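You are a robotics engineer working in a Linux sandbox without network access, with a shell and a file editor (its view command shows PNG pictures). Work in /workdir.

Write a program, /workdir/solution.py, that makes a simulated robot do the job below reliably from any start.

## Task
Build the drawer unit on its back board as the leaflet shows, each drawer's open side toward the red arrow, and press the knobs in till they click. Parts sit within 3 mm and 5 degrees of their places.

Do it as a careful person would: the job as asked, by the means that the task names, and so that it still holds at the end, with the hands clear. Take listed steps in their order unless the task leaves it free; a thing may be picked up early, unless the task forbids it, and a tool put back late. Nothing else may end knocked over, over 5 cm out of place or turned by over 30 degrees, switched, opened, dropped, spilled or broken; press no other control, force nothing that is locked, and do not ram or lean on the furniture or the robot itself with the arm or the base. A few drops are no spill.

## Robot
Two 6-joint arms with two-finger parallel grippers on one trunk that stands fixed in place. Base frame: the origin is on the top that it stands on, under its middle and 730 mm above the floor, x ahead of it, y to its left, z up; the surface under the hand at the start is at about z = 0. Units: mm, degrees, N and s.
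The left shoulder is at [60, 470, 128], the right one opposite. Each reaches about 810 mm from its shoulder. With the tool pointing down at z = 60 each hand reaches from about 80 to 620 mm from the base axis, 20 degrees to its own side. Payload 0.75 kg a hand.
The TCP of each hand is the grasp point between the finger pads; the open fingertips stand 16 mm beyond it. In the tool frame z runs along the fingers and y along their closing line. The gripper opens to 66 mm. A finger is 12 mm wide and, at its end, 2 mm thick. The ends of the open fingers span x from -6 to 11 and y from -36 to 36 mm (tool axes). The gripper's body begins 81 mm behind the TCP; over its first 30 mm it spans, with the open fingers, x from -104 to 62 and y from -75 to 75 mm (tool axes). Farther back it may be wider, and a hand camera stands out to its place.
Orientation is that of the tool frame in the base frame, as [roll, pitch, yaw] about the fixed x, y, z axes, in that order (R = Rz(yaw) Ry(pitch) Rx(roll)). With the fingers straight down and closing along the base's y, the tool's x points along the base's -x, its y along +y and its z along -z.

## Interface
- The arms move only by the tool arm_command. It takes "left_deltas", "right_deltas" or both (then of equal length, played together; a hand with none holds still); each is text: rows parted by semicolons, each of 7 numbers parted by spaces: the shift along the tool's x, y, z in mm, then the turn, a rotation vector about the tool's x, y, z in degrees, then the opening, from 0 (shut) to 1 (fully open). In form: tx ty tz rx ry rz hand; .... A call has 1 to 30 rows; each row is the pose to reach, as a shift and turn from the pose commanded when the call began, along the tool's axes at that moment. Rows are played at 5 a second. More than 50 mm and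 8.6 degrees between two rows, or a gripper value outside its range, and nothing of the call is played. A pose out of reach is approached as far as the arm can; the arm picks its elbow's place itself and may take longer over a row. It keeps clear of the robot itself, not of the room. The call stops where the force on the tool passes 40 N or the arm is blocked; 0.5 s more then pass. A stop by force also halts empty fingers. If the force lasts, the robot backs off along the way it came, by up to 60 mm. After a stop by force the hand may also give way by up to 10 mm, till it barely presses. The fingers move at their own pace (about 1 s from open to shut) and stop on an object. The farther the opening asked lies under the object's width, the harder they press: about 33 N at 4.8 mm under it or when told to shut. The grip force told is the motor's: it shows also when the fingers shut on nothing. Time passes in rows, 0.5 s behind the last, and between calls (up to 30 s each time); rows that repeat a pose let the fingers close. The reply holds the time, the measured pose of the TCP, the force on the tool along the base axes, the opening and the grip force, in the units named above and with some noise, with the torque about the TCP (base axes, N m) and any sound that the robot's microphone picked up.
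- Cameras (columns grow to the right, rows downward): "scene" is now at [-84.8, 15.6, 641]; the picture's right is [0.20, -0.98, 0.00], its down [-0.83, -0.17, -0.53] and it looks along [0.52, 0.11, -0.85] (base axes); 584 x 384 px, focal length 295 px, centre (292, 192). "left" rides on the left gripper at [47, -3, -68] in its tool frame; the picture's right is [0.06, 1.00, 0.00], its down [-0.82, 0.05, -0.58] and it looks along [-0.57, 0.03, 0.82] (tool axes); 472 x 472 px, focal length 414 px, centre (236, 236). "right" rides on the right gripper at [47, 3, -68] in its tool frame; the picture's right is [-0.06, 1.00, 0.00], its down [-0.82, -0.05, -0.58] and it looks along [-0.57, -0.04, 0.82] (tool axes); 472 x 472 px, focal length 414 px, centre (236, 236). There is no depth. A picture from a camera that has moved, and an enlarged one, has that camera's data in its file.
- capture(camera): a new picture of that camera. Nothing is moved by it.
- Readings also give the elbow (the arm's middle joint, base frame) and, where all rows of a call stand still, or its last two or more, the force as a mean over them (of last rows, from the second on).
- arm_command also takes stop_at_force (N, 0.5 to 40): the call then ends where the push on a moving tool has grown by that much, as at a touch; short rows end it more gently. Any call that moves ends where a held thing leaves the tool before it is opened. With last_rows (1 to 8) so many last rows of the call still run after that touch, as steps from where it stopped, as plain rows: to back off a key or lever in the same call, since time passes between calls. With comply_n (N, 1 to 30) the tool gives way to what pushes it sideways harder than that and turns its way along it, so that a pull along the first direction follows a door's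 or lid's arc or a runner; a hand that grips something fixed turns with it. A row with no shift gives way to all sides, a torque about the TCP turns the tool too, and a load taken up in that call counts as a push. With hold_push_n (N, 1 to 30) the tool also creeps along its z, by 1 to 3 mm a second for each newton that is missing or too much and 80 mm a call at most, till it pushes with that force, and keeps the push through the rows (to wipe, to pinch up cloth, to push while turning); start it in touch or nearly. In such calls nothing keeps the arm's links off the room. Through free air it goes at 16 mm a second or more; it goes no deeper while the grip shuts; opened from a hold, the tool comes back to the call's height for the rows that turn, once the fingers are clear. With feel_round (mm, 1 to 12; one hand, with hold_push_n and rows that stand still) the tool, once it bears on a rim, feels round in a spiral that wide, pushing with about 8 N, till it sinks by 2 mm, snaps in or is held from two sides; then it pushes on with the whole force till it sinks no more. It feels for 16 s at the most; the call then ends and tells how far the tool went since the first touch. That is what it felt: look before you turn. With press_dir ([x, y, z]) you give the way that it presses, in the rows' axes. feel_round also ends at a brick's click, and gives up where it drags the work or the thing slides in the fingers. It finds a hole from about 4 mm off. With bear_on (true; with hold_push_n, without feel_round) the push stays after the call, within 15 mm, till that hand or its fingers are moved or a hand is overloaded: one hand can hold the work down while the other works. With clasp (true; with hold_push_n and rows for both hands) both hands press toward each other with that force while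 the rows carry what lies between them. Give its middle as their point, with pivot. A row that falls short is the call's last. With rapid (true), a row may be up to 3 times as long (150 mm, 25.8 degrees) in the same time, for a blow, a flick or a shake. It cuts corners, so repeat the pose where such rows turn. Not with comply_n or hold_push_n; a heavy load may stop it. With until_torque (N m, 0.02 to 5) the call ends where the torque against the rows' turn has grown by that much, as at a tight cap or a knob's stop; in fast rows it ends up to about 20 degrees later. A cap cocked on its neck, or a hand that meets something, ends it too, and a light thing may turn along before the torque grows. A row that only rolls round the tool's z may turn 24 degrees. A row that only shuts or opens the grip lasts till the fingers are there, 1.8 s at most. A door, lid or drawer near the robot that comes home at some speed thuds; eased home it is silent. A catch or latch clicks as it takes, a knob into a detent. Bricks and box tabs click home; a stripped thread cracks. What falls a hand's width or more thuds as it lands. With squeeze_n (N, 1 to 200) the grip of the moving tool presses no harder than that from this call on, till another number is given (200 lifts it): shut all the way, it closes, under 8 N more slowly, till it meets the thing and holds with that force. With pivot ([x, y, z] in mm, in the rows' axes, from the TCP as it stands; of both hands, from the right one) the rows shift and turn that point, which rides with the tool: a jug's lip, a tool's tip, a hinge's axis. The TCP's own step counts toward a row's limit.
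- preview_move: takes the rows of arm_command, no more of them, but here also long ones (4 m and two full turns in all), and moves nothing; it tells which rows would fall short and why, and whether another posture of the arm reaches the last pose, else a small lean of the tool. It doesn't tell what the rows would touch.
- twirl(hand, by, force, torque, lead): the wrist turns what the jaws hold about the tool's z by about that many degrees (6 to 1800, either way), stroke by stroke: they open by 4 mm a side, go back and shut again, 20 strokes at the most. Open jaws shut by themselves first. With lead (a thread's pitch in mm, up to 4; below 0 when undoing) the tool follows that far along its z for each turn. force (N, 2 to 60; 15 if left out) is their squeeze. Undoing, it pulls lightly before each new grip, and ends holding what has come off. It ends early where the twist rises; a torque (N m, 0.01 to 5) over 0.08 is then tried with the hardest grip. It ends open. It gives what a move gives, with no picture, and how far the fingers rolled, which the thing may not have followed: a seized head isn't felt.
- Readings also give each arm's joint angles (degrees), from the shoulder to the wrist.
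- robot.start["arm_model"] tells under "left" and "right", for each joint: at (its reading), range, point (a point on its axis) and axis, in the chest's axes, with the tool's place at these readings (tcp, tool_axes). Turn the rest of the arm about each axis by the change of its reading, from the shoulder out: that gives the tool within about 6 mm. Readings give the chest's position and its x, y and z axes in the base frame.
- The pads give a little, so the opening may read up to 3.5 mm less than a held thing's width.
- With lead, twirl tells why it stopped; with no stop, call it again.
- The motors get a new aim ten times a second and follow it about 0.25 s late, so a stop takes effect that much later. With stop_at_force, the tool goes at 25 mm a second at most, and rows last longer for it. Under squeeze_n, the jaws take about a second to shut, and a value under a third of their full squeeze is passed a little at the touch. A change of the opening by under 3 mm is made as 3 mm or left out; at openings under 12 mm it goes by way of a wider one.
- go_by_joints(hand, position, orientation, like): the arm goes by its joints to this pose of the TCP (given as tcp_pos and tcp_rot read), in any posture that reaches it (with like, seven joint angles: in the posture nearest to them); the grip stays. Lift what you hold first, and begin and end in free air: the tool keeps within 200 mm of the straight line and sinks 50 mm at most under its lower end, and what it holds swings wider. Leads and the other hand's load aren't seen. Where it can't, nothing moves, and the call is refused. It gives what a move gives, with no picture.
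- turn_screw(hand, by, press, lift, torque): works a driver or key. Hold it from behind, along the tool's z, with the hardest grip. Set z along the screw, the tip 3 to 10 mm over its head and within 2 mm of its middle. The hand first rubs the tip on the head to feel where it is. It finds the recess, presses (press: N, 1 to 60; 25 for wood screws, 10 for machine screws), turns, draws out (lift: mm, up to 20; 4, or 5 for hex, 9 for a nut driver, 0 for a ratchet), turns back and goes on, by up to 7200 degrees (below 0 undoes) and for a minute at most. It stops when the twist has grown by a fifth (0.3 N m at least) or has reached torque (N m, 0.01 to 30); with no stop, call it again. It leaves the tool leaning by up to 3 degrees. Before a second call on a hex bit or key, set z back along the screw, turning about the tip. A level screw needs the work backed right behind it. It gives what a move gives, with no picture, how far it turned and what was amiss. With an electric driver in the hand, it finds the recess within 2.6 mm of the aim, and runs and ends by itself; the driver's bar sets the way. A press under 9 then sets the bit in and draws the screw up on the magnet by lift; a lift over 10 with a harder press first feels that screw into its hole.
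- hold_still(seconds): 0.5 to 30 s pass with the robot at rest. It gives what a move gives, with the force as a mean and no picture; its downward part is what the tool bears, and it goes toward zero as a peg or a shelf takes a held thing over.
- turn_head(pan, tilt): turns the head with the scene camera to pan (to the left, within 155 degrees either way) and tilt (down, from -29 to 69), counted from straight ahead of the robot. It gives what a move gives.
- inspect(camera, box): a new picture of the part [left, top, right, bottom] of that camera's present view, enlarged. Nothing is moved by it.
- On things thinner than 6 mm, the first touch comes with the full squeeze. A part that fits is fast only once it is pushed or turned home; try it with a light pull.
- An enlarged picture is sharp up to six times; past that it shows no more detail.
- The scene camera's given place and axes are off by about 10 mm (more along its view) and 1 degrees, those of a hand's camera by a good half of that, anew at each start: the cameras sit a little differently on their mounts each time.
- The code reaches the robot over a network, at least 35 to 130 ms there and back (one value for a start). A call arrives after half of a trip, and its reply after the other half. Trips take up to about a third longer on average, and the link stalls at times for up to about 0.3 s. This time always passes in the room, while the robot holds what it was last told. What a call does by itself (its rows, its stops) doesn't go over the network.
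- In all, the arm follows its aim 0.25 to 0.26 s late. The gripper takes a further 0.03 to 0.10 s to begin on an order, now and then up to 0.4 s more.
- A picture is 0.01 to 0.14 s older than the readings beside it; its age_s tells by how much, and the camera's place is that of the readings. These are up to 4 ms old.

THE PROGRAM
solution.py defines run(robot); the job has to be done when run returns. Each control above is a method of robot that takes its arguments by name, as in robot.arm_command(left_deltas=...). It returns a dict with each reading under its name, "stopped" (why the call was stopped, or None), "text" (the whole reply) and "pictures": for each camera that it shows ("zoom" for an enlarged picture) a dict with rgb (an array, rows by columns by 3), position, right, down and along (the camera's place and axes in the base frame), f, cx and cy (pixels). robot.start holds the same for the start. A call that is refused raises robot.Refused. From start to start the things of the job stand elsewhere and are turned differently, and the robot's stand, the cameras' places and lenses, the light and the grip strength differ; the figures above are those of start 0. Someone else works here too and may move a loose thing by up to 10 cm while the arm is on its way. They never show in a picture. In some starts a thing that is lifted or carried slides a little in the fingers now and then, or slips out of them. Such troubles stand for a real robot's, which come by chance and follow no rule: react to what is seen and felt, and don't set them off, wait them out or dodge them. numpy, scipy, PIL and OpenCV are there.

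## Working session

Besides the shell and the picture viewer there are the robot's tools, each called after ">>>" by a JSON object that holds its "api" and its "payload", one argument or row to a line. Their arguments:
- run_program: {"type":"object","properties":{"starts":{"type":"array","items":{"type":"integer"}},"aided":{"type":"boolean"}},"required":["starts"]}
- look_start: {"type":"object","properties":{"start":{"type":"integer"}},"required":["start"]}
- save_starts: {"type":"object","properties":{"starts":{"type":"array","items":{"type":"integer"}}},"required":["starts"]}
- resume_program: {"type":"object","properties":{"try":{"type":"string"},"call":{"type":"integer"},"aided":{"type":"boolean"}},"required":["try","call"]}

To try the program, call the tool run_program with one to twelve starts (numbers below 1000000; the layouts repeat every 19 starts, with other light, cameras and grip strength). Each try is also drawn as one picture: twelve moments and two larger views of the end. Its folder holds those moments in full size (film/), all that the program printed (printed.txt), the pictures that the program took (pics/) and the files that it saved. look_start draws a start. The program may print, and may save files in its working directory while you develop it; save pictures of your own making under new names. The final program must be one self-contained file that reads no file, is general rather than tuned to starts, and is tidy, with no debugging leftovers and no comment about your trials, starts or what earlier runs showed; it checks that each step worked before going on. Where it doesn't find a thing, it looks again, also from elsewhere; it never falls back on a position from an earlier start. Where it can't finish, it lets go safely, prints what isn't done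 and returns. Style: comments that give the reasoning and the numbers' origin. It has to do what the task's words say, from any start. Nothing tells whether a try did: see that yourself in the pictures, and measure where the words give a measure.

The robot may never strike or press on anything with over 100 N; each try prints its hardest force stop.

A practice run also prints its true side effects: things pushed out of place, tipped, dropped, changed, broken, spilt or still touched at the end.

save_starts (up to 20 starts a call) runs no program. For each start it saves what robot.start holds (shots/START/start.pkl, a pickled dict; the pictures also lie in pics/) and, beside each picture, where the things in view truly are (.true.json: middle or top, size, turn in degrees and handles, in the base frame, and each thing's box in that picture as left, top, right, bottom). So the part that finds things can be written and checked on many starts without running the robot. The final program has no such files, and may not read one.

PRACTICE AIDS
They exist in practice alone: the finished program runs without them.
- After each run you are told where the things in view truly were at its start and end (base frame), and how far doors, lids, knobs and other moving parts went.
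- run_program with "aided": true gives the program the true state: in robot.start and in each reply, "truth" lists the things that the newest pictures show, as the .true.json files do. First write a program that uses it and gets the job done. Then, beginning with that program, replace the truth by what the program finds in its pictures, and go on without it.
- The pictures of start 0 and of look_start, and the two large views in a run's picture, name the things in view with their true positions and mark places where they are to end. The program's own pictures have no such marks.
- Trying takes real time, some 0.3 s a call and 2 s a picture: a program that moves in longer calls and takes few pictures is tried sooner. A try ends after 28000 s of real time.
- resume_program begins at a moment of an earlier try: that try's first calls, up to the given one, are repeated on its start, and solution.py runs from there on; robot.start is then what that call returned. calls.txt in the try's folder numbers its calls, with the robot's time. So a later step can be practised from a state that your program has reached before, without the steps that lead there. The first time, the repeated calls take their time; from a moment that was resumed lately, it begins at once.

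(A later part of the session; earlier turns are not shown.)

```bash
cd /workdir && cat src/g_kinds.py src/h_survey.py
```

```text
# ---------------------------------------------------------------- how each kind of part is held and put in
class Grip(namedtuple("Grip", "cost T width opening cock", defaults=[0])):
    """T: the tool in the frame of the held part. cock: by how much the fingers stand askew to its faces before they shut."""

    @property
    def aim(self):
        return self.T @ shift(z=TIP / 2) @ turn(x=self.cock) @ shift(z=-TIP / 2) if self.cock else self.T


def grips(point, depth, width, gap, tilts, flips=(0, 180), cost=0.0, lean_cost=0.4):
    """Grips across a part's y, the fingertips `depth` beyond a point and open by `gap` on each side.

    Leaning the hand lengthens the arm's reach, but takes room: each degree off the first tilt has a cost.
    """
    return [Grip(cost + lean_cost * abs(tilt - tilts[0]),
                 shift(*point) @ turn(y=tilt) @ turn(z=flip) @ DOWN @ shift(*[0, 0, depth] - PAD),
                 width, min(width + 2 * gap, FULL_OPENING)) for tilt in tilts for flip in flips]


TILTS = (0, 10, -10, 20, -20, 30, -30, 40, -40)


def board_grips(thickness, top, depth, offsets):
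    return [grip for x in offsets
            for grip in grips((x, 0, top - depth), 0, thickness, 7, TILTS, cost=0.3 * (abs(x) - abs(offsets[0])))]


def board_rescues(half, top):
    """Grips for a board that has fallen: at its middle or a corner, deep or shallow.

    The hand is too broad to lie parallel to a board that lies on the rails. Its jaws are set round the edge askew
    instead, and turn the board as they shut.
    """
    sides = [(x, tilt) for x in (0, half[0] - 22) for tilt in (-20, 0, 20, 40, 55)] + [(half[0] - 22, 70), (half[0] - 22, 85)]
    return [Grip(grip.cost + 0.6 * abs(cock) + 0.15 * abs(tilt) + 0.05 * x + 12 * (depth < 20), grip.T, grip.width,
                 grip.width + 14 + 0.4 * abs(cock), cock)
            for (x, tilt), s, depth, cock in product(sides, (1, -1), (24, 13), (0, 12, -12, 24, -24, 35, -35, 44, -44)) if x or s > 0
            for grip in grips((s * x, 0, top - depth), 0, 2 * half[1], 0, (s * tilt,))]


# A drawer is held by its front: across its height, deep and with the jaws wide or, in a tight spot, less deep and narrow;
# else across its width.
DRAWER_TILTS = TILTS + (50, -50, 60, -60)
DRAWER_GRIPS = [grip._replace(T=turn(z=yaw) @ grip.T)
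                for yaw, width, depth, gap, cost in ((0, 51, 18, 7.5, 0), (0, 51, 13, 7.5, 6), (0, 51, 13, 4, 12), (90, 61, 13, 2.5, 20))
                for grip in grips((0, 0, FRONT_TOP - depth), 0, width, gap, DRAWER_TILTS, cost=cost)]
# One that has fallen may have to be laid elsewhere first: by its middle out of a tight spot, by its back if that is up.
DRAWER_RESCUES = [grip._replace(T=turn(z=yaw) @ grip.T)
                  for yaw, width, z, tilts in ((90, 57, 45, (90, -90, 70, -70)), (0, 47, 45, (90, -90)), (90, 57, 18, (135, -135, 150, -150)))
                  for grip in grips((0, 0, z), 0, width, 4.5, tilts, cost=60, lean_cost=0)]
DRAWER_RESTS = [np.eye(4)] + [shift(z=depth) @ turn(x=90) @ turn(z=yaw) @ shift(z=-44) for yaw, depth in ((0, 24.5), (180, 24.5), (90, 29.5), (-90, 29.5))]

# A knob that is held at 45 degrees to its axis can be taken lying and put in standing; the hand's camera is then on
# the side of the head, since the other side of the hand is too bulky to go near the table. The grips across it serve
# mainly to fetch a knob from a tight spot: by the head, by the neck, or end to end. The last are for one on its head.
KNOB_GRIPS = grips((0, 0, 20), 4.5, 18, 6, (45, 40, 50, 30, 15), (0,))
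for gap, cost in ((6, 8), (3, 12)):
    KNOB_GRIPS += grips((0, 0, 20), 5, 18, gap, (90, 75, 105), cost=cost, lean_cost=0.1) \
        + grips((0, 0, 2), 5, 12, gap, (90,), cost=cost + 10) + grips((0, 0, 13), 5, KNOB_TOP, gap, (90,), (90, -90), cost + 6)
KNOB_GRIPS += grips((0, 0, 18), 4, 18, 6, (135, 150, 120), cost=25)


class Kind:
    """A kind of part that goes straight down into a slot, cell or hole with half a millimetre of play.

    The arm is good to about 1 mm only. So the part is leant until one lower corner leads, that corner is dipped
    well inside the opening and drawn against its walls, and the part is righted about it while the walls guide it.
    An entry is a list of phases, with a fresh look after each, and a phase is a list of rows. A row is: that corner's
    shift along and across the part (from its place, outward) and its height over the rim; the roll and pitch; how far
    the other end trails across; the push along, across and up in N; where the push acts (1 at the corner, -1 at the
    other end); and the rows of time that the step takes.

    rim, pauses, drops: the heights over its seat at which the part enters, at which it is looked at on its way
    down, and from which it may be left to slide home where the fingers have no room to follow.
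    """

    def __init__(self, name, shape, half, rim, entry, grips, pauses=(), drops=(0,), sides=(1, -1), rests=(), rescues=()):
        self.name, self.shape, self.half, self.rim, self.entry = name, shape, half, rim, entry
        self.pauses, self.drops, self.top = pauses, drops, shape.corners()[:, 2].max()
        self.corners = [np.array([i * half[0], j * half[1], 0]) for i in (1, -1) for j in sides]
        self.rests = rests              # how it is set down on the table, the proper way first; a board goes in the rack
        self.grips = sorted(grips, key=lambda grip: grip.cost)
        self.rescues = sorted(grips + list(rescues) if rests else board_rescues(half, self.top), key=lambda grip: grip.cost)

    def step(self, target, corner, along, across, up, roll=0, pitch=0, trail=0, push=(0, 0, 0), where=0, rows=1):
        """The part's pose for an entry row, with the push, its point and the rows."""
        i, j = np.sign(corner[:2])
        T = target @ shift(*(corner + [i * along, j * across, self.rim + up])) \
            @ turn(z=i * j * np.degrees(trail / (2 * self.half[0]))) @ turn(y=i * pitch) @ turn(x=-j * roll) @ shift(*-corner)
        return T, target[:3, :3] @ (np.array(push) * [i, j, 1]), apply(T, corner * [where, 1, 1]), rows

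    def level(self, height, push=(0, 0, -1), rows=1):
        """The row that holds the part straight over its seat."""
        return 0, 0, height - self.rim, 0, 0, 0, push, 0, rows

    def height(self, offset):
        """How high the part's highest lower corner is, from its pose as seen from its seat."""
        return max(apply(offset, [corner, -corner])[:, 2].max() for corner in self.corners)

    def fault(self, phase, offset, corner):
        """0 if a phase of the entry has worked; else by how much to shift it along, outward, at the next try."""
        along, across, up = (apply(offset, corner) - corner) * [*np.sign(corner[:2]), 1] - [0, 0, self.rim]
        if phase < len(self.entry) - 1:
            # The corner has stayed on top of the wall, or has gone down beside the notch and on past it.
            return -1.3 if up > -1.2 else 1.3 if across > 2.2 else 0
        return 0.8 * (self.height(offset) > self.rim - 2.5)        # the other end has stayed on top

    def alike(self, T):
        """The poses that look the same as T. A lying knob may be gripped aslant, to keep one finger off a wall."""
        if self.shape in (SIDE_BOARD, CROSS_BOARD):
            return [T, T @ shift(z=self.top) @ turn(y=180)]
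        if self.shape is not KNOB:
            return [T]
        if abs(T[2, 2]) > 0.9:
            return [T @ turn(z=spin) for spin in range(0, 360, 30)]
        upward = T @ turn(z=np.degrees(np.arctan2(T[2, 1], T[2, 0])))
        return [upward @ turn(z=spin) for spin in (0, 20, -20)]


# Rolled by 12 degrees, a 12 mm board wedges 3.6 mm deep in its groove, with both lower edges under the rim.
GROOVE_ENTRY = [[(-5, -4.5, 4, 12, 4, 0, (0, 0, 0), 1, 3),
                 (-5, -4, -2.5, 12, 4, 0, (0, 0, -1), 1, 3),
                 (-4, 0, -3.5, 10, 4, 0, (0, 1.2, -2), 1, 3),
                 (-3, 0, -4.5, 0, 4, 0, (0, 1.2, -2), 1, 5),
                 (0, 0, -4.5, 0, 3.5, 0, (1, 1.2, -2), 1, 3),
                 (0, 0, -6, 0, 0, 0, (1, 0.8, -2), 1, 5),
                 (0, 0, -8, 0, 0, 0, (0.3, 0, -4), 0, 3),
                 (0, 0, -8, 0, 0, 0, (0, 0, -4), 0, 2)]]


def slot_entry(half, rim):
    """Back into the rack, whose slots are 18 mm deep and open at the ends; `rim` is the one that the rows count from."""
    return [(0, -aside * half, height - rim, roll, 0, 0, push, 0, rows) for aside, height, roll, push, rows in
            ((0.8, 22, 12, (0, 0, 0), 4), (0.8, 15.5, 12, (0, 0, -1), 4), (0, 14.5, 10, (0, 1.2, -2), 4),
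             (0, 13.5, 0, (0, 1.2, -2), 6), (0, 12, 0, (0, -0.6, -1.5), 3), (0, 0, 0, (0, 0, -1), 6), (0, 0, 0, (0, 0, -1), 2))]


def notch_entry(half, roll, pitch, out, push):
    """Into two notches, one end after the other; between them the leading end goes `out` and presses by `push`.

    The first touch swivels a long board between the pads, so it is looked at again before the other end goes down.
    """
    # Where it is pushed outward, the corner starts farther in, and is rolled less so as to slide freely in its notch.
    aside, inset, eased, deep = 0.75 * half + 0.3, 1.4 + 0.7 * push, roll - 3 * push, 2.7 + push
    # The corner is dipped without a push, since in free air a newton moves the soft arm by 3 to 4 mm.
    return [[(-inset, -aside, 3, roll, pitch, 0, (0, 0, 0), 1, 2),
             (-inset, -aside, -3, roll, pitch, 0, (0, 0, 0), 1, 4),
             (-1.4, -aside / 2, -deep, roll, pitch, 0, (0.3 * push, 0.2, -0.7), 1, 2),
             (push - 1.4, 0, -deep, eased, pitch, 0, (push, 1, -1), 1, 3)],
            [(out, 0, -deep, eased, pitch * 0.6, aside * 0.7, (push, 0.7, -0.7), 1, 3),
             (out, 0, -2.7, eased, 0.3, aside * 0.7, (push, 0.7, -1), 0.3, 3),
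             (out, 0, -2.7, eased, -0.2, 0, (push, 1.3, -1.5), -0.3, 3),
             (out, 0, -4, 0, 0, 0, (push, 1, -1.5), 0, 6)]
            + [(out / 2, 0, -6, 0, 0, 0, (push, side, -1), -0.4, 3) for side in (-1, 1)]
            + [(0, 0, -9, 0, 0, 0, (0, 0, -0.5), 0, 3)]]


# Leant by 10 degrees both ways, a drawer's other corners stay 3 mm over the rim while the first is drawn to the walls.
CELL_ENTRY = [[(-3, -3, 4, 10, 9, 0, (0, 0, 0), 1, 3),
               (-3, -3, -5.5, 10, 9, 0, (0, 0, 0), 1, 3),
               (0, 0, -5.5, 10, 9, 0, (0.9, 0.9, 0), 1, 4),
               (0, 0, -5.5, 9, 8, 0, (0.9, 0.9, 0), 1, 2),
               (0, 0, -6.5, 0, 0, 0, (0.8, 0.8, -0.5), 1, 7),
               (0.5, 0.5, -11, 0, 0, 0, (0, 0, -0.5), 0, 3)]]

# A hole is countersunk, so a peg finds it by itself from 2 mm off; it is drawn round a small circle to find it from more.
HOLE_ENTRY = [[(0, 0, 2, 0, 0, 0, (0, 0, 0), 0, 3), (0, 0, -3, 0, 0, 0, (0, 0, -1), 0, 3)]
              + [(0, 0, -4, 0, 0, 0, (x, y, -2), 0, 1) for x, y in ((1, 0), (0, 1), (-1, 0), (0, -1), (1, 0))]
              + [(0, 0, -6, 0, 0, 0, (0, 0, -3), 0, 4)]]

# A side board leans outward at a touch, so what goes between the two is shifted by a third of a notch's depth;
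# the cross boards stand fast. These lead with their inner edge, since a push outward would tip a side board.
SIDES = Kind("side board", SIDE_BOARD, (71, 6), GROOVE_DEPTH, GROOVE_ENTRY, board_grips(12, 83, 32, (0, 14, -14, 28, -28, 42, -42)))
CROSSES = Kind("cross board", CROSS_BOARD, (96.5, 6), 83, notch_entry(6, 12, 3.5, 1.2, 0),
               board_grips(12, 83, 32, (0, 20, -20)), (45, 25), (0, 5), sides=(1,))
LONGS = Kind("long divider", LONG_DIVIDER, (96.5, 3), WALL_TOP, notch_entry(3, 15, 3.5, 1.2, 0),
             board_grips(6, 75, 32, (0,)), (40, 20), (0, 8, 16))
# A short divider's slot meets the long one's 37 mm over its seat. It is held over that slot, since a push beside it
# tips the whole frame, and so has to be let go before the fingers come down on the long divider.
SHORTS = Kind("short divider", SHORT_DIVIDER, (54.5, 3), WALL_TOP, notch_entry(3, 15, 5, 0, 0.9),
              board_grips(6, 75, 24, (0,)), (41, 32.5), (27, 31))
# A drawer is let go while the fingers are still clear of its neighbours' fronts, and slides down by itself.
DRAWERS = Kind("drawer", DRAWER, (28.5, 23.5), WALL_TOP, CELL_ENTRY, DRAWER_GRIPS, drops=(6, 12, 18, 24),
               rests=DRAWER_RESTS, rescues=DRAWER_RESCUES)
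KNOBS = Kind("knob", KNOB, (3, 3), PEG, HOLE_ENTRY, KNOB_GRIPS, drops=(0, 3), sides=(1,), rests=[LYING])
KINDS = {kind.name: kind for kind in (SIDES, CROSSES, LONGS, SHORTS, DRAWERS, KNOBS)}

# The back board is drawn over the table by a strip between a groove and its edge, with one finger in the groove.
BACK_GRIPS = [grip._replace(T=turn(z=yaw) @ grip.T)
              for yaw, inner, outer, aside in ((0, 63.25, 105, 60), (180, 63.25, 80, 60), (90, 105.25, 115, 30), (-90, 105.25, 115, 30))
              for x in (0, aside, -aside)
              for grip in grips((x, (inner + outer) / 2, -5), 0, outer - inner, 3.5, TILTS[:7], cost=0.1 * abs(x))]

# The leaflet's steps 2 to 7. Each place comes with all the ways round in which a part may take it.
Step = namedtuple("Step", "kind places colour", defaults=[None])
CELLS = [("dark" if (column + row) % 2 == 0 else "pale", shift(64 * (column - 1), 27 - 54 * row))
         for row in (0, 1) for column in (0, 1, 2)]
STEPS = [Step(SIDES, [flat(s * SIDE_X, 0, 90 * s, -GROOVE_DEPTH)]) for s in (1, -1)] \
    + [Step(CROSSES, [flat(0, s * CROSS_Y, 90 + 90 * s, -GROOVE_DEPTH)]) for s in (1, -1)] \
    + [Step(LONGS, [flat(0, 0, yaw) for yaw in (0, 180)])] \
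    + [Step(SHORTS, [flat(s * DIVIDER_X, 0, yaw) for yaw in (90, -90)]) for s in (1, -1)] \
    + [Step(DRAWERS, [cell], colour) for colour, cell in CELLS] \
    + [Step(KNOBS, KNOBS.alike(cell @ shift(0, HOLE_Y, FRONT_TOP - PEG))) for _, cell in CELLS]


# ---------------------------------------------------------------- knowing what is where
def region(x, y, z):
    return np.array([[i, j, k] for i in x for j in y for k in z], float)


class Bench(Rig):
    """Finds the things on the table, and finds them again when they have been moved."""

    def __init__(self, robot):
        super().__init__(robot)
        self.unit, self.walls, self.done, self.todo = None, [], [], list(STEPS)
        self.lost = []                      # the parts that have got away, where they were last seen
        self.left_at = None                 # the arm and the place where the present step's part may have been let go

    def holder(self):
        return next((arm for arm in self.arms if arm.held), None)

    def named(self, name):
        return [thing for thing in self.things if thing.name == name]

    def nearest_arm(self, point):
        return min((arm for arm in self.arms if not arm.held), key=lambda arm: np.linalg.norm(point - arm.shoulder))

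    def left_over(self, kind, colour=None):
        """How many parts of a kind are still to be taken up."""
        return sum(step.kind is kind and colour in (None, step.colour) for step in self.todo[bool(self.holder() or self.left_at):])

    def missing(self, kind):
        return max(0, self.left_over(kind) - len(self.named(kind.name)))

    def prepare(self):
        self.robot.turn_head(pan=0, tilt=58)
        for arm in self.arms[::-1]:
            self.park(arm)
        self.scene = View(self.robot.capture(camera="scene")["pictures"]["scene"])
        self.find_back_board()
        self.find_fixtures()
        self.find_drawers()
        strip = self.named("strip")[0].T[:3, 3]
        drawers = np.mean([each.T[:3, 3] for each in self.named("drawer")] + [strip] * 3, axis=0)
        self.learn(self.right, [drawers + [0, 0, 30], strip + [0, -60, 0]])
        self.learn(self.left, [apply(self.unit.T, [0, 12, 0]), self.named("cross board")[0].T[:3, 3] + [40, 0, 50]])
        self.find_drawers()

    def find_back_board(self):
        """Finds the back board, and by its known size the scene camera's true height and lean."""
        for T in search(self.scene, BACK_BOARD, flat(290, 50, 0, BACK_THICK), (240, 380), np.arange(0, 360, 6), 7, count=3):
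            view = self.scene_view(apply(T, BACK_BOARD.corners()), margin=12)
            T = settle(view, BACK_BOARD, T, reaches=(16, 12, 8, 5))[1]
            fit = Fit([(view, BACK_BOARD, lambda x: (view.T @ from_step(x), T), ())], [10, 10, 20, 1.5, 1.5, 1.5],
                      (10, 7, 4, 2.5, 1.5))
            note('back board', fit.share, T[:2, 3], heading(T), fit.x)
            if fit.share > 0.75:
                self.scene.T = view.T @ from_step(fit.x)
                self.unit = Thing("unit", BACK_BOARD, T)
                self.things.append(self.unit)
                return
        raise Trouble("the back board isn't to be seen")

    def find_fixtures(self):
        for name, shape, T, reach in (("rack", RACK, shift(330, 330), (150, 270)),
                                      ("leaflet", LEAFLET, shift(520, 50) @ LEAFLET_LEAN, (90, 280)),
                                      ("tray", TRAY, shift(330, -420), (120, 220)),
                                      ("strip", STRIP, shift(330, -250), (120, 220))):
            poses = search(self.scene, shape, T, reach, np.arange(-9, 9.1, 1.5), 4, count=3, apart=15)
            share, T = best_of(self.scene, shape, poses)
            if share > 0.5 and name != "leaflet":
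                share, T = settle(self.scene_view(apply(T, shape.corners()), margin=6), shape, T)
            note(name, share, T[:2, 3], heading(T))
            if share > 0.5 and name == "rack":
                self.things += [Thing(name, RAILS, T)] + [Thing(*board, T @ place) for board, place in zip(RACK_ORDER, RACK_PLACES)]
            elif share > 0.5:
                self.things.append(Thing(name, shape, T))

    def look_from(self, arm, point, turned, height):
        """Brings a hand's camera over a point; gives whether there is room and reach for that."""
        tool = self.looking_at(arm, point, turned, height)
        q = arm.reach(tool)
        if q is None or arm.stretch(tool) > FULL_STRETCH - 10 or self.room(arm, q, FULL_OPENING) < 25:
            return False
        self.park(self.other(arm))
        arm.aim_opening = FULL_OPENING
        self.travel(arm, tool)
        return True

    def learn(self, arm, points):
        """Calibrates an arm: it looks at the first point from three sides, and once at each further one."""
        for point, wanted in zip(points, range(3, 9)):
            for turned in (0, 60, -60, 30, -30, 90, -90):
                if len(arm.sightings) < wanted and self.look_from(arm, point, turned, 200):
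                    self.sight(arm)
        if len(arm.sightings) < 2:
            raise Trouble("the %s hand's camera doesn't find the things" % arm.side)

    def still_there(self, thing):
        """Looks for a thing where it was; gives whether it was found."""
        view, others = self.scene_view(thing.corners, margin=8), self.besides(thing) + self.left.blinds + self.right.blinds
        share, T = max((settle(view, thing.shape, thing.T, others, reaches) for reaches in ((4, 2.5, 1.5), (10, 7, 4, 2.5, 1.5))),
                       key=lambda fit: fit[0])
        note('again', thing.name, share, to_step(inv(thing.T) @ T))
        if share > 0.7:
            thing.T = T
        return share > 0.7

    def find_unit(self):
        """Looks for the unit where it was, and up to 12 cm round there."""
        unit = self.unit
        if not self.still_there(unit):
            view = self.scene_view(unit.corners, margin=60)
            share, T = best_of(view, unit.shape, search(view, unit.shape, unit.T, (120, 120), np.arange(-60, 61, 4), 4, 3, 12))
            if share < 0.4:
                raise Trouble("the unit isn't to be seen")
            view = self.scene_view(apply(T, unit.shape.corners()), margin=8)
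            unit.T = settle(view, unit.shape, T, self.besides(unit), (8, 5, 3, 1.5))[1]

    def find_part(self, part):
        """Looks round where a board or a drawer was, from the head and from above; gives whether it was found."""
        for arm in self.arms:
            self.park(arm)
        point = part.corners.mean(0) * [1, 1, 0] + [0, 0, 30]
        views = [self.scene_view(point + region((-170, 170), (-170, 170), (-30, 60)))]
        arm, blinds = self.nearest_arm(point), [self.left.blinds + self.right.blinds]
        if any(self.look_from(arm, point, turned, height) for height in (230, 180) for turned in (0, 60, -60)):
            views.append(self.hand_view(arm))
            blinds.append(arm.blinds)
        if part.shape is DRAWER:
            tilts, level = [turn(*axis * angle) for axis in np.eye(3)[:2] for angle in range(0, 181, 15)], 0
        else:
            tilts, level = [turn(x=angle) for angle in range(-90, 91, 15)], RAIL_TOP / 2
        T = find_fallen(views, part.shape, tilts, level, point, self.things, blinds)
        if T is None:
            return False
        part.T, part.fallen = T, part.shape is not DRAWER or lean(T) > 4 or abs(T[2, 3]) > 5
        if not part.fallen:
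            part.T = flat(*T[:2, 3], heading(T))
            part.colour = shade(views[0], part, self.things + blinds[0]) or part.colour
        note('found', part.name, part.T[:3, 3], lean(T), part.colour)
        self.things.append(part)
        return True

    def find_drawers(self):
        """While some are missing: the whole table, then its quarters, enlarged more, and then through the hands' cameras."""
        quarters = [(x, y) for x in ((-20, 310), (230, 570)) for y in ((-330, 30), (-50, 300))]
        for x, y in [((-20, 570), (-250, 250))] + quarters:
            if self.missing(DRAWERS):
                for arm in self.arms:
                    self.park(arm)
                view = self.scene_view(region(x, y, (0, 90)))
                self.things += find_drawers(view, list(self.things), self.missing(DRAWERS), self.scene_view)
        for point in region((150, 300, 450), (-170, 0, 170), [FRONT_TOP]):
            arm = self.nearest_arm(point)
            if self.missing(DRAWERS) and arm.sightings and any(self.look_from(arm, point, 0, height) for height in (260, 200)):
                view = self.hand_view(arm)
                self.things += find_drawers(view, self.things + arm.blinds, self.missing(DRAWERS), lambda points: view)
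        # Where one colour is complete, those whose colour isn't clear have the other.
        for colour, rest in (("dark", "pale"), ("pale", "dark")):
            if sum(each.colour == colour for each in self.named("drawer")) == self.left_over(DRAWERS, colour):
                for each in self.named("drawer"):
                    each.colour = each.colour or rest
        note('drawers', [(d.T[:2, 3].round(), round(heading(d.T)), d.colour) for d in self.named("drawer")])

    def find_knobs(self):
        """The scene camera shows where there is brass; a hand's camera, from near by, how each knob lies."""
        self.things = self.besides(*self.named("knob"))
        for arm in self.arms:
            self.park(arm)
        strip, points = self.named("strip")[0].T, []
        for corners in (apply(strip, region((-150, 190), (-120, 30), (0, 30))), region((40, 560), (-350, 400), (0, 30))):
            view = self.scene_view(corners)
            least = 60 * (view.f / 750) ** 2        # a quarter of a knob's head
            points += [view.on_level(middle, 15) for middle, _, _ in blobs(brass(cv2.GaussianBlur(view.rgb, (0, 0), 0.7)), least)]
        points = [(point, 90) for point in points if not any(inside(point, each, 3) for each in self.things if each.name in ("tray", "unit"))]
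        # Then where the scene camera can't see them: behind the strip, and round where one has fallen.
        points += [(point, 90) for point in apply(strip, [[x, -35, 15] for x in (-110, 0, 110)])]
        points += [(part.T[:3, 3] * [1, 1, 0] + [x, y, 15], 200) for part in self.lost if part.shape is KNOB
                   for x, y in ((0, 0), (110, 0), (-110, 0), (0, 110), (0, -110))]
        note('brass', [np.round(point[:2]).tolist() for point, _ in points])
        looked = []
        for point, height in points:
            if not self.missing(KNOBS):
                break
            if any(inside(point, each, 3) for each in self.named("knob")) or any(np.linalg.norm(point - each) < 25 for each in looked):
                continue
            looked.append(point)
            arm = self.nearest_arm(point)
            if any(self.look_from(arm, point, turned, height + more) for more in (0, 80) for turned in (0, 90, -90)):
                for knob in find_knobs(self.hand_view(arm), self.besides(*self.named("knob")), arm.blinds):
                    if not any(same_knob(knob.T, each.T) for each in self.named("knob")):
                        note('  knob', knob.T[:3, 3], knob.T[:3, 2], knob.share)
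                        self.things.append(knob)

    def lose(self, thing):
        self.things = self.besides(thing)
        self.lost.append(thing)

    def survey(self):
        """Looks at all that may have been moved. Knobs are looked for when they are needed."""
        for arm in self.arms:
            self.park(arm)
        self.find_unit()
        self.things = self.besides(*self.named("knob"))
        for thing in list(self.things):
            if thing.name in KINDS and not self.still_there(thing):
                self.lose(thing)
        self.lost = [part for part in self.lost
                     if part.shape is KNOB or self.missing(KINDS[part.name]) and not self.find_part(part)]
        self.find_drawers()
```

```bash
cd /workdir && cat src/i_plan.py
```

```text
# ---------------------------------------------------------------- choosing the arm, the grip and the way
Way = namedtuple("Way", "cost arm thing T grip spot", defaults=[None] * 5)      # T: the thing's pose that the grip is for


# Where the wrist is, in the unit's frame, as the side boards, the cross boards and the short dividers enter.
WORK_WRISTS = np.array([[s * x, t * y, z] for x, y, z in ((SIDE_X, 0, 270), (0, CROSS_Y, 350), (DIVIDER_X, 26, 350))
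                        for s in (1, -1) for t in (1, -1)])


def cheapest(ways):
    return min(ways, key=lambda way: way[0])


def drawn_back(tool, by=48.0):
    return tool @ shift(z=-by)


class Planner(Bench):
    def __init__(self, robot):
        super().__init__(robot)
        self.mistrust = Counter()           # extra costs for the grips that have gone wrong

    def effort(self, arm, tools, opening):
        """How awkward the worst of some tool poses is: near the arm's limits, or near things. Infinite if one is impossible."""
        if not all(arm.in_range(tool) for tool in tools):
            return np.inf
        worst = 0.0
        for tool in tools:
            q = arm.reach(tool)
            awkward = np.inf if q is None else arm.awkwardness(q, tool)
            room = -1 if awkward == np.inf else self.room(arm, q, opening)
            if room < 1:
                return np.inf
            worst = max(worst, awkward + 4 * max(0, 5 - room))
        return worst

    def lifted(self, arm, shape, T, grip):
        """The tool pose that holds a thing over T, clear of all on the table; leant toward the arm if its reach needs it."""
        top = max(thing.corners[:, 2].max() for thing in self.things if thing.name not in ("pole", "leaflet"))
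        axis = unit(np.cross(UP, arm.shoulder - T[:3, 3]))
        for tilt in range(0, 26, 5):
            leant = pose(T[:3, 3], (turn(*axis * tilt) @ T)[:3, :3])
            tool = shift(z=max(0.0, top + 26 - apply(leant, shape.corners())[:, 2].min())) @ leant @ grip
            if arm.stretch(tool) < FULL_STRETCH - 20:
                break
        return tool

    def pick_effort(self, arm, kind, T, grip):
        """The effort to take a thing up at T, or to set it down there."""
        tool = T @ grip.aim
        effort = self.effort(arm, [tool, drawn_back(tool)], grip.opening)
        if effort == np.inf:
            return effort
        return max(effort, self.effort(arm, [self.lifted(arm, kind.shape, tool @ inv(grip.T), grip.T)], grip.width))

    def put_ways(self, arm, step, grip):
        """The effort, place, leading corner and height of letting go of each way to put in a part that is held so."""
        kind, ways = step.kind, [(np.inf, None, None, None)]
        for place in step.places:
            target, end = self.unit.T @ place, (np.inf, None)
            for drop in kind.drops:
                last, cost = shift(z=drop) @ target @ grip.T, 0.7 * (drop - kind.drops[0])
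                if cost < end[0]:
                    end = cheapest([end, (cost + self.effort(arm, [last, drawn_back(last)], grip.width + 8), drop)])
            for corner in kind.corners[:1 if kind is KNOBS else 4] if end[0] < np.inf else ():
                poses = [kind.step(target, corner, *row)[0] for phase in kind.entry for row in phase]
                if all(arm.in_range(T @ grip.T) for T in poses):
                    tools = [poses[0] @ grip.T, self.lifted(arm, kind.shape, poses[0], grip.T), shift(z=kind.rim) @ target @ grip.T]
                    # The end that is farther from the fingers leads best: it gives way and so doesn't wedge.
                    cost = 2 * (np.sign(corner[0]) * grip.T[0, 3] > 15)
                    # A drawer is drawn against a divider rather than against a side board, which would lean.
                    cost += 10 * (kind is DRAWERS and abs(apply(place, corner)[0]) > 2 * DIVIDER_X)
                    ways.append((end[0] + cost + self.effort(arm, tools, grip.width), place, corner, end[1]))
        return sorted(ways, key=lambda way: way[0])

    def best_grip(self, arm, kind, T, onward, limit=np.inf, grips=None):
        """The cheapest way to take up a part at T, if any costs under the limit; onward(k) is the effort of the rest."""
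        best, poses = Way(limit), kind.alike(T)
        for k, grip in enumerate(grips or kind.grips):
            cost = grip.cost + self.mistrust[arm.side, id(grip)]
            for each in poses:
                if cost < best.cost and lean(each @ grip.aim) > 95:
                    pick = cost + self.pick_effort(arm, kind, each, grip)
                    if pick < best.cost:
                        best = cheapest([best, Way(pick + onward(k), arm, None, each, grip)])
        return best

    def strain(self, T):
        """By how many mm the left wrist, upright over the places of a unit at T, is beyond its easy range."""
        arm = self.left
        wrists = apply(inv(arm.base) @ T, WORK_WRISTS) - arm.points[1]
        inward = np.radians(WAIST_LIMIT - 5 + arm.offsets[0])
        return max(0.0, -(wrists[:, :2] @ [np.sin(inward), np.cos(inward)]).min(), np.linalg.norm(wrists, axis=1).max() - 565)

    def better_place(self):
        """The way to draw the back board to where the left arm, which alone reaches the rack, can work all over it."""
        T, others, cloud = self.unit.T, self.besides(self.unit), BACK_BOARD.cloud()
        room = min(20, clearance(apply(T, cloud), others) - 1)
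        # A move that the task would not even call out of place, under 5 cm and 30 degrees, is preferred.
        moves = sorted((self.strain(slid(T, x, y, yaw)) + 0.15 * np.hypot(x, y) + 0.3 * abs(yaw) + 30 * (np.hypot(x, y) > 45), x, y, yaw)
                       for x in range(-120, 121, 10) for y in range(-120, 121, 10) for yaw in range(-24, 25, 8))
        for cost, *move in moves:
            if cost > self.strain(T) - 12:
                return Way(np.inf)
            if all(clearance(apply(slid(T, *np.multiply(move, part)), cloud), others) > min(room, 20 * part) for part in (1, 0.75, 0.5, 0.25)):
                spot, best = slid(T, *move), Way(np.inf)
                for arm, grip in ((arm, grip) for grip in BACK_GRIPS for arm in self.arms):
                    # The board follows best where it is drawn from in front, as a cart is.
                    cost = grip.cost - 10 * unit(spot[:2, 3] - T[:2, 3]) @ unit((T @ grip.T)[:2, 3] - T[:2, 3])
                    for self.unit.T in (T, spot) if cost < best.cost else ():
                        tool = self.unit.T @ grip.T
                        cost += self.effort(arm, [tool, drawn_back(tool)], grip.opening)
                    self.unit.T = T
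                    best = cheapest([best, Way(cost, arm, self.unit, T, grip, spot)])
                if best.arm:
                    return best
        return Way(np.inf)

    def spots(self, kind, rest, thing=None):
        """Ways to set a thing down on a free part of the table, those that both arms reach best first."""
        radius = np.ptp(apply(rest, kind.shape.corners()), axis=0)[:2].max() / 2 + 14
        disc = np.array([[r * np.cos(a), r * np.sin(a), 8] for a in np.arange(12) * np.pi / 6 for r in (radius, radius / 2)])
        spots = [np.array([x, y, 0]) for x in range(110, 480, 35) for y in range(-245, 260, 35)]
        # Within 230 mm of the base, a point midway between the arms needs their waists turned in too far.
        spots.sort(key=lambda spot: max(np.linalg.norm(spot - arm.shoulder) for arm in self.arms) + max(0, 230 - spot[0]) / 3)
        others = self.besides(thing)
        return [flat(*spot[:2], yaw) @ rest for spot in spots if clearance(spot + disc, others) > 15 for yaw in range(0, 360, 30)]

    def slots(self, kind):
        """The ways to put a board back in the rack."""
        rack = self.named("rack")[0].T
        slots = [rack @ place @ shift(x) @ turn(z=yaw) for (_, board), place in zip(RACK_ORDER, RACK_PLACES) for yaw in (0, 180)
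                 for x in (0, 46 - kind.half[0], kind.half[0] - 46) if board.corners()[:, 1].max() == kind.half[1]]
        return [slot for slot in slots if clearance(apply(slot, kind.shape.cloud()), self.besides(*self.named("rack"))) > 12]

    def free_spot(self, arm, kind, grip):
        """The effort and the pose to set down a thing that is held so."""
        best, grip = (np.inf, None), grip._replace(opening=min(grip.opening, grip.width + 12), cock=0)
        if not kind.rests:
            return cheapest([best] + [(self.pick_effort(arm, kind, slot, grip), slot) for slot in self.slots(kind) if lean(grip.T) > 85])
        for cost, rest in zip([0] + [60] * len(kind.rests), kind.rests):
            for count, spot in enumerate(self.spots(kind, rest) if lean(rest @ grip.T) > 115 and cost < best[0] else ()):
                if best[0] < cost + count / 12:         # the longer the search, the less it asks
                    break
                best = cheapest([best, (cost + self.pick_effort(arm, kind, spot, grip), spot)])
        return best

    def rescue(self, kind, thing):
        """The way to set a fallen thing on a free spot, which may be where it lies now."""
        @lru_cache(maxsize=None)
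        def spot(arm, k):
            self.things.remove(thing)
            found = self.free_spot(arm, kind, kind.rescues[k])
            self.things.append(thing)
            return found

        way = cheapest([self.best_grip(arm, kind, thing.T, lambda k: spot(arm, k)[0], grips=kind.rescues) for arm in self.arms])
        if way.arm:
            k = [grip is way.grip for grip in kind.rescues].index(True)
            way = way._replace(cost=way.cost + 100, thing=thing, spot=spot(way.arm, k)[1])
        return way

    def plan(self, step, things):
        """The cheapest way to bring one of the things to a step's place. With a spot, it is first set down there."""
        kind = step.kind

        @lru_cache(maxsize=None)
        def put(arm, k):
            return self.put_ways(arm, step, kind.grips[k])[0][0]

        def straight(T, limit):
            best = Way(limit)
            for arm in self.arms:
                best = cheapest([best, self.best_grip(arm, kind, T, lambda k: put(arm, k), best.cost)])
            return best

        # A fallen drawer's way round is sure only once it stands again.
        best, fallen = Way(np.inf), [thing for thing in things if thing.fallen]
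        things = [thing for thing in things if not (thing.fallen and kind is DRAWERS)]
        for thing in things:
            best = cheapest([best, straight(thing.T, best.cost)._replace(thing=thing)])
        # Setting a thing down on the way is worth it only where the straight way is very awkward.
        detour = 35
        if kind in (DRAWERS, KNOBS) and best.cost > detour:
            firsts = [self.best_grip(arm, kind, thing.T, lambda k: 0)._replace(thing=thing) for thing in things for arm in self.arms]
            for first in sorted(firsts, key=lambda way: way.cost):
                for count, spot in enumerate(self.spots(kind, kind.rests[0], first.thing) if detour + first.cost < best.cost else ()):
                    if best.cost < detour + first.cost + count / 12:        # the longer the search, the less it asks
                        break
                    later = straight(spot, best.cost - detour - first.cost)
                    if later.arm:
                        way = self.best_grip(first.arm, kind, first.thing.T, lambda k: detour + later.cost
                                             + self.pick_effort(first.arm, kind, spot, kind.grips[k]), best.cost)
                        best = cheapest([best, way._replace(thing=first.thing, spot=spot)])
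                if best.spot is not None:
                    break
        return best if best.arm else cheapest([best] + [self.rescue(kind, thing) for thing in fallen])

    def choose(self):
        """The way to do one of the steps of the kind that is due; that step becomes the first on the list."""
        kind, best, chosen = self.todo[0].kind, Way(np.inf), 0
        for k, step in enumerate(self.todo):
            if step.kind is kind and best.cost > 70:
                way = self.plan(step, [thing for thing in self.named(kind.name) if thing.colour == step.colour])
                if way.cost < best.cost:
                    best, chosen = way, k
        self.todo.insert(0, self.todo.pop(chosen))
        return best
```

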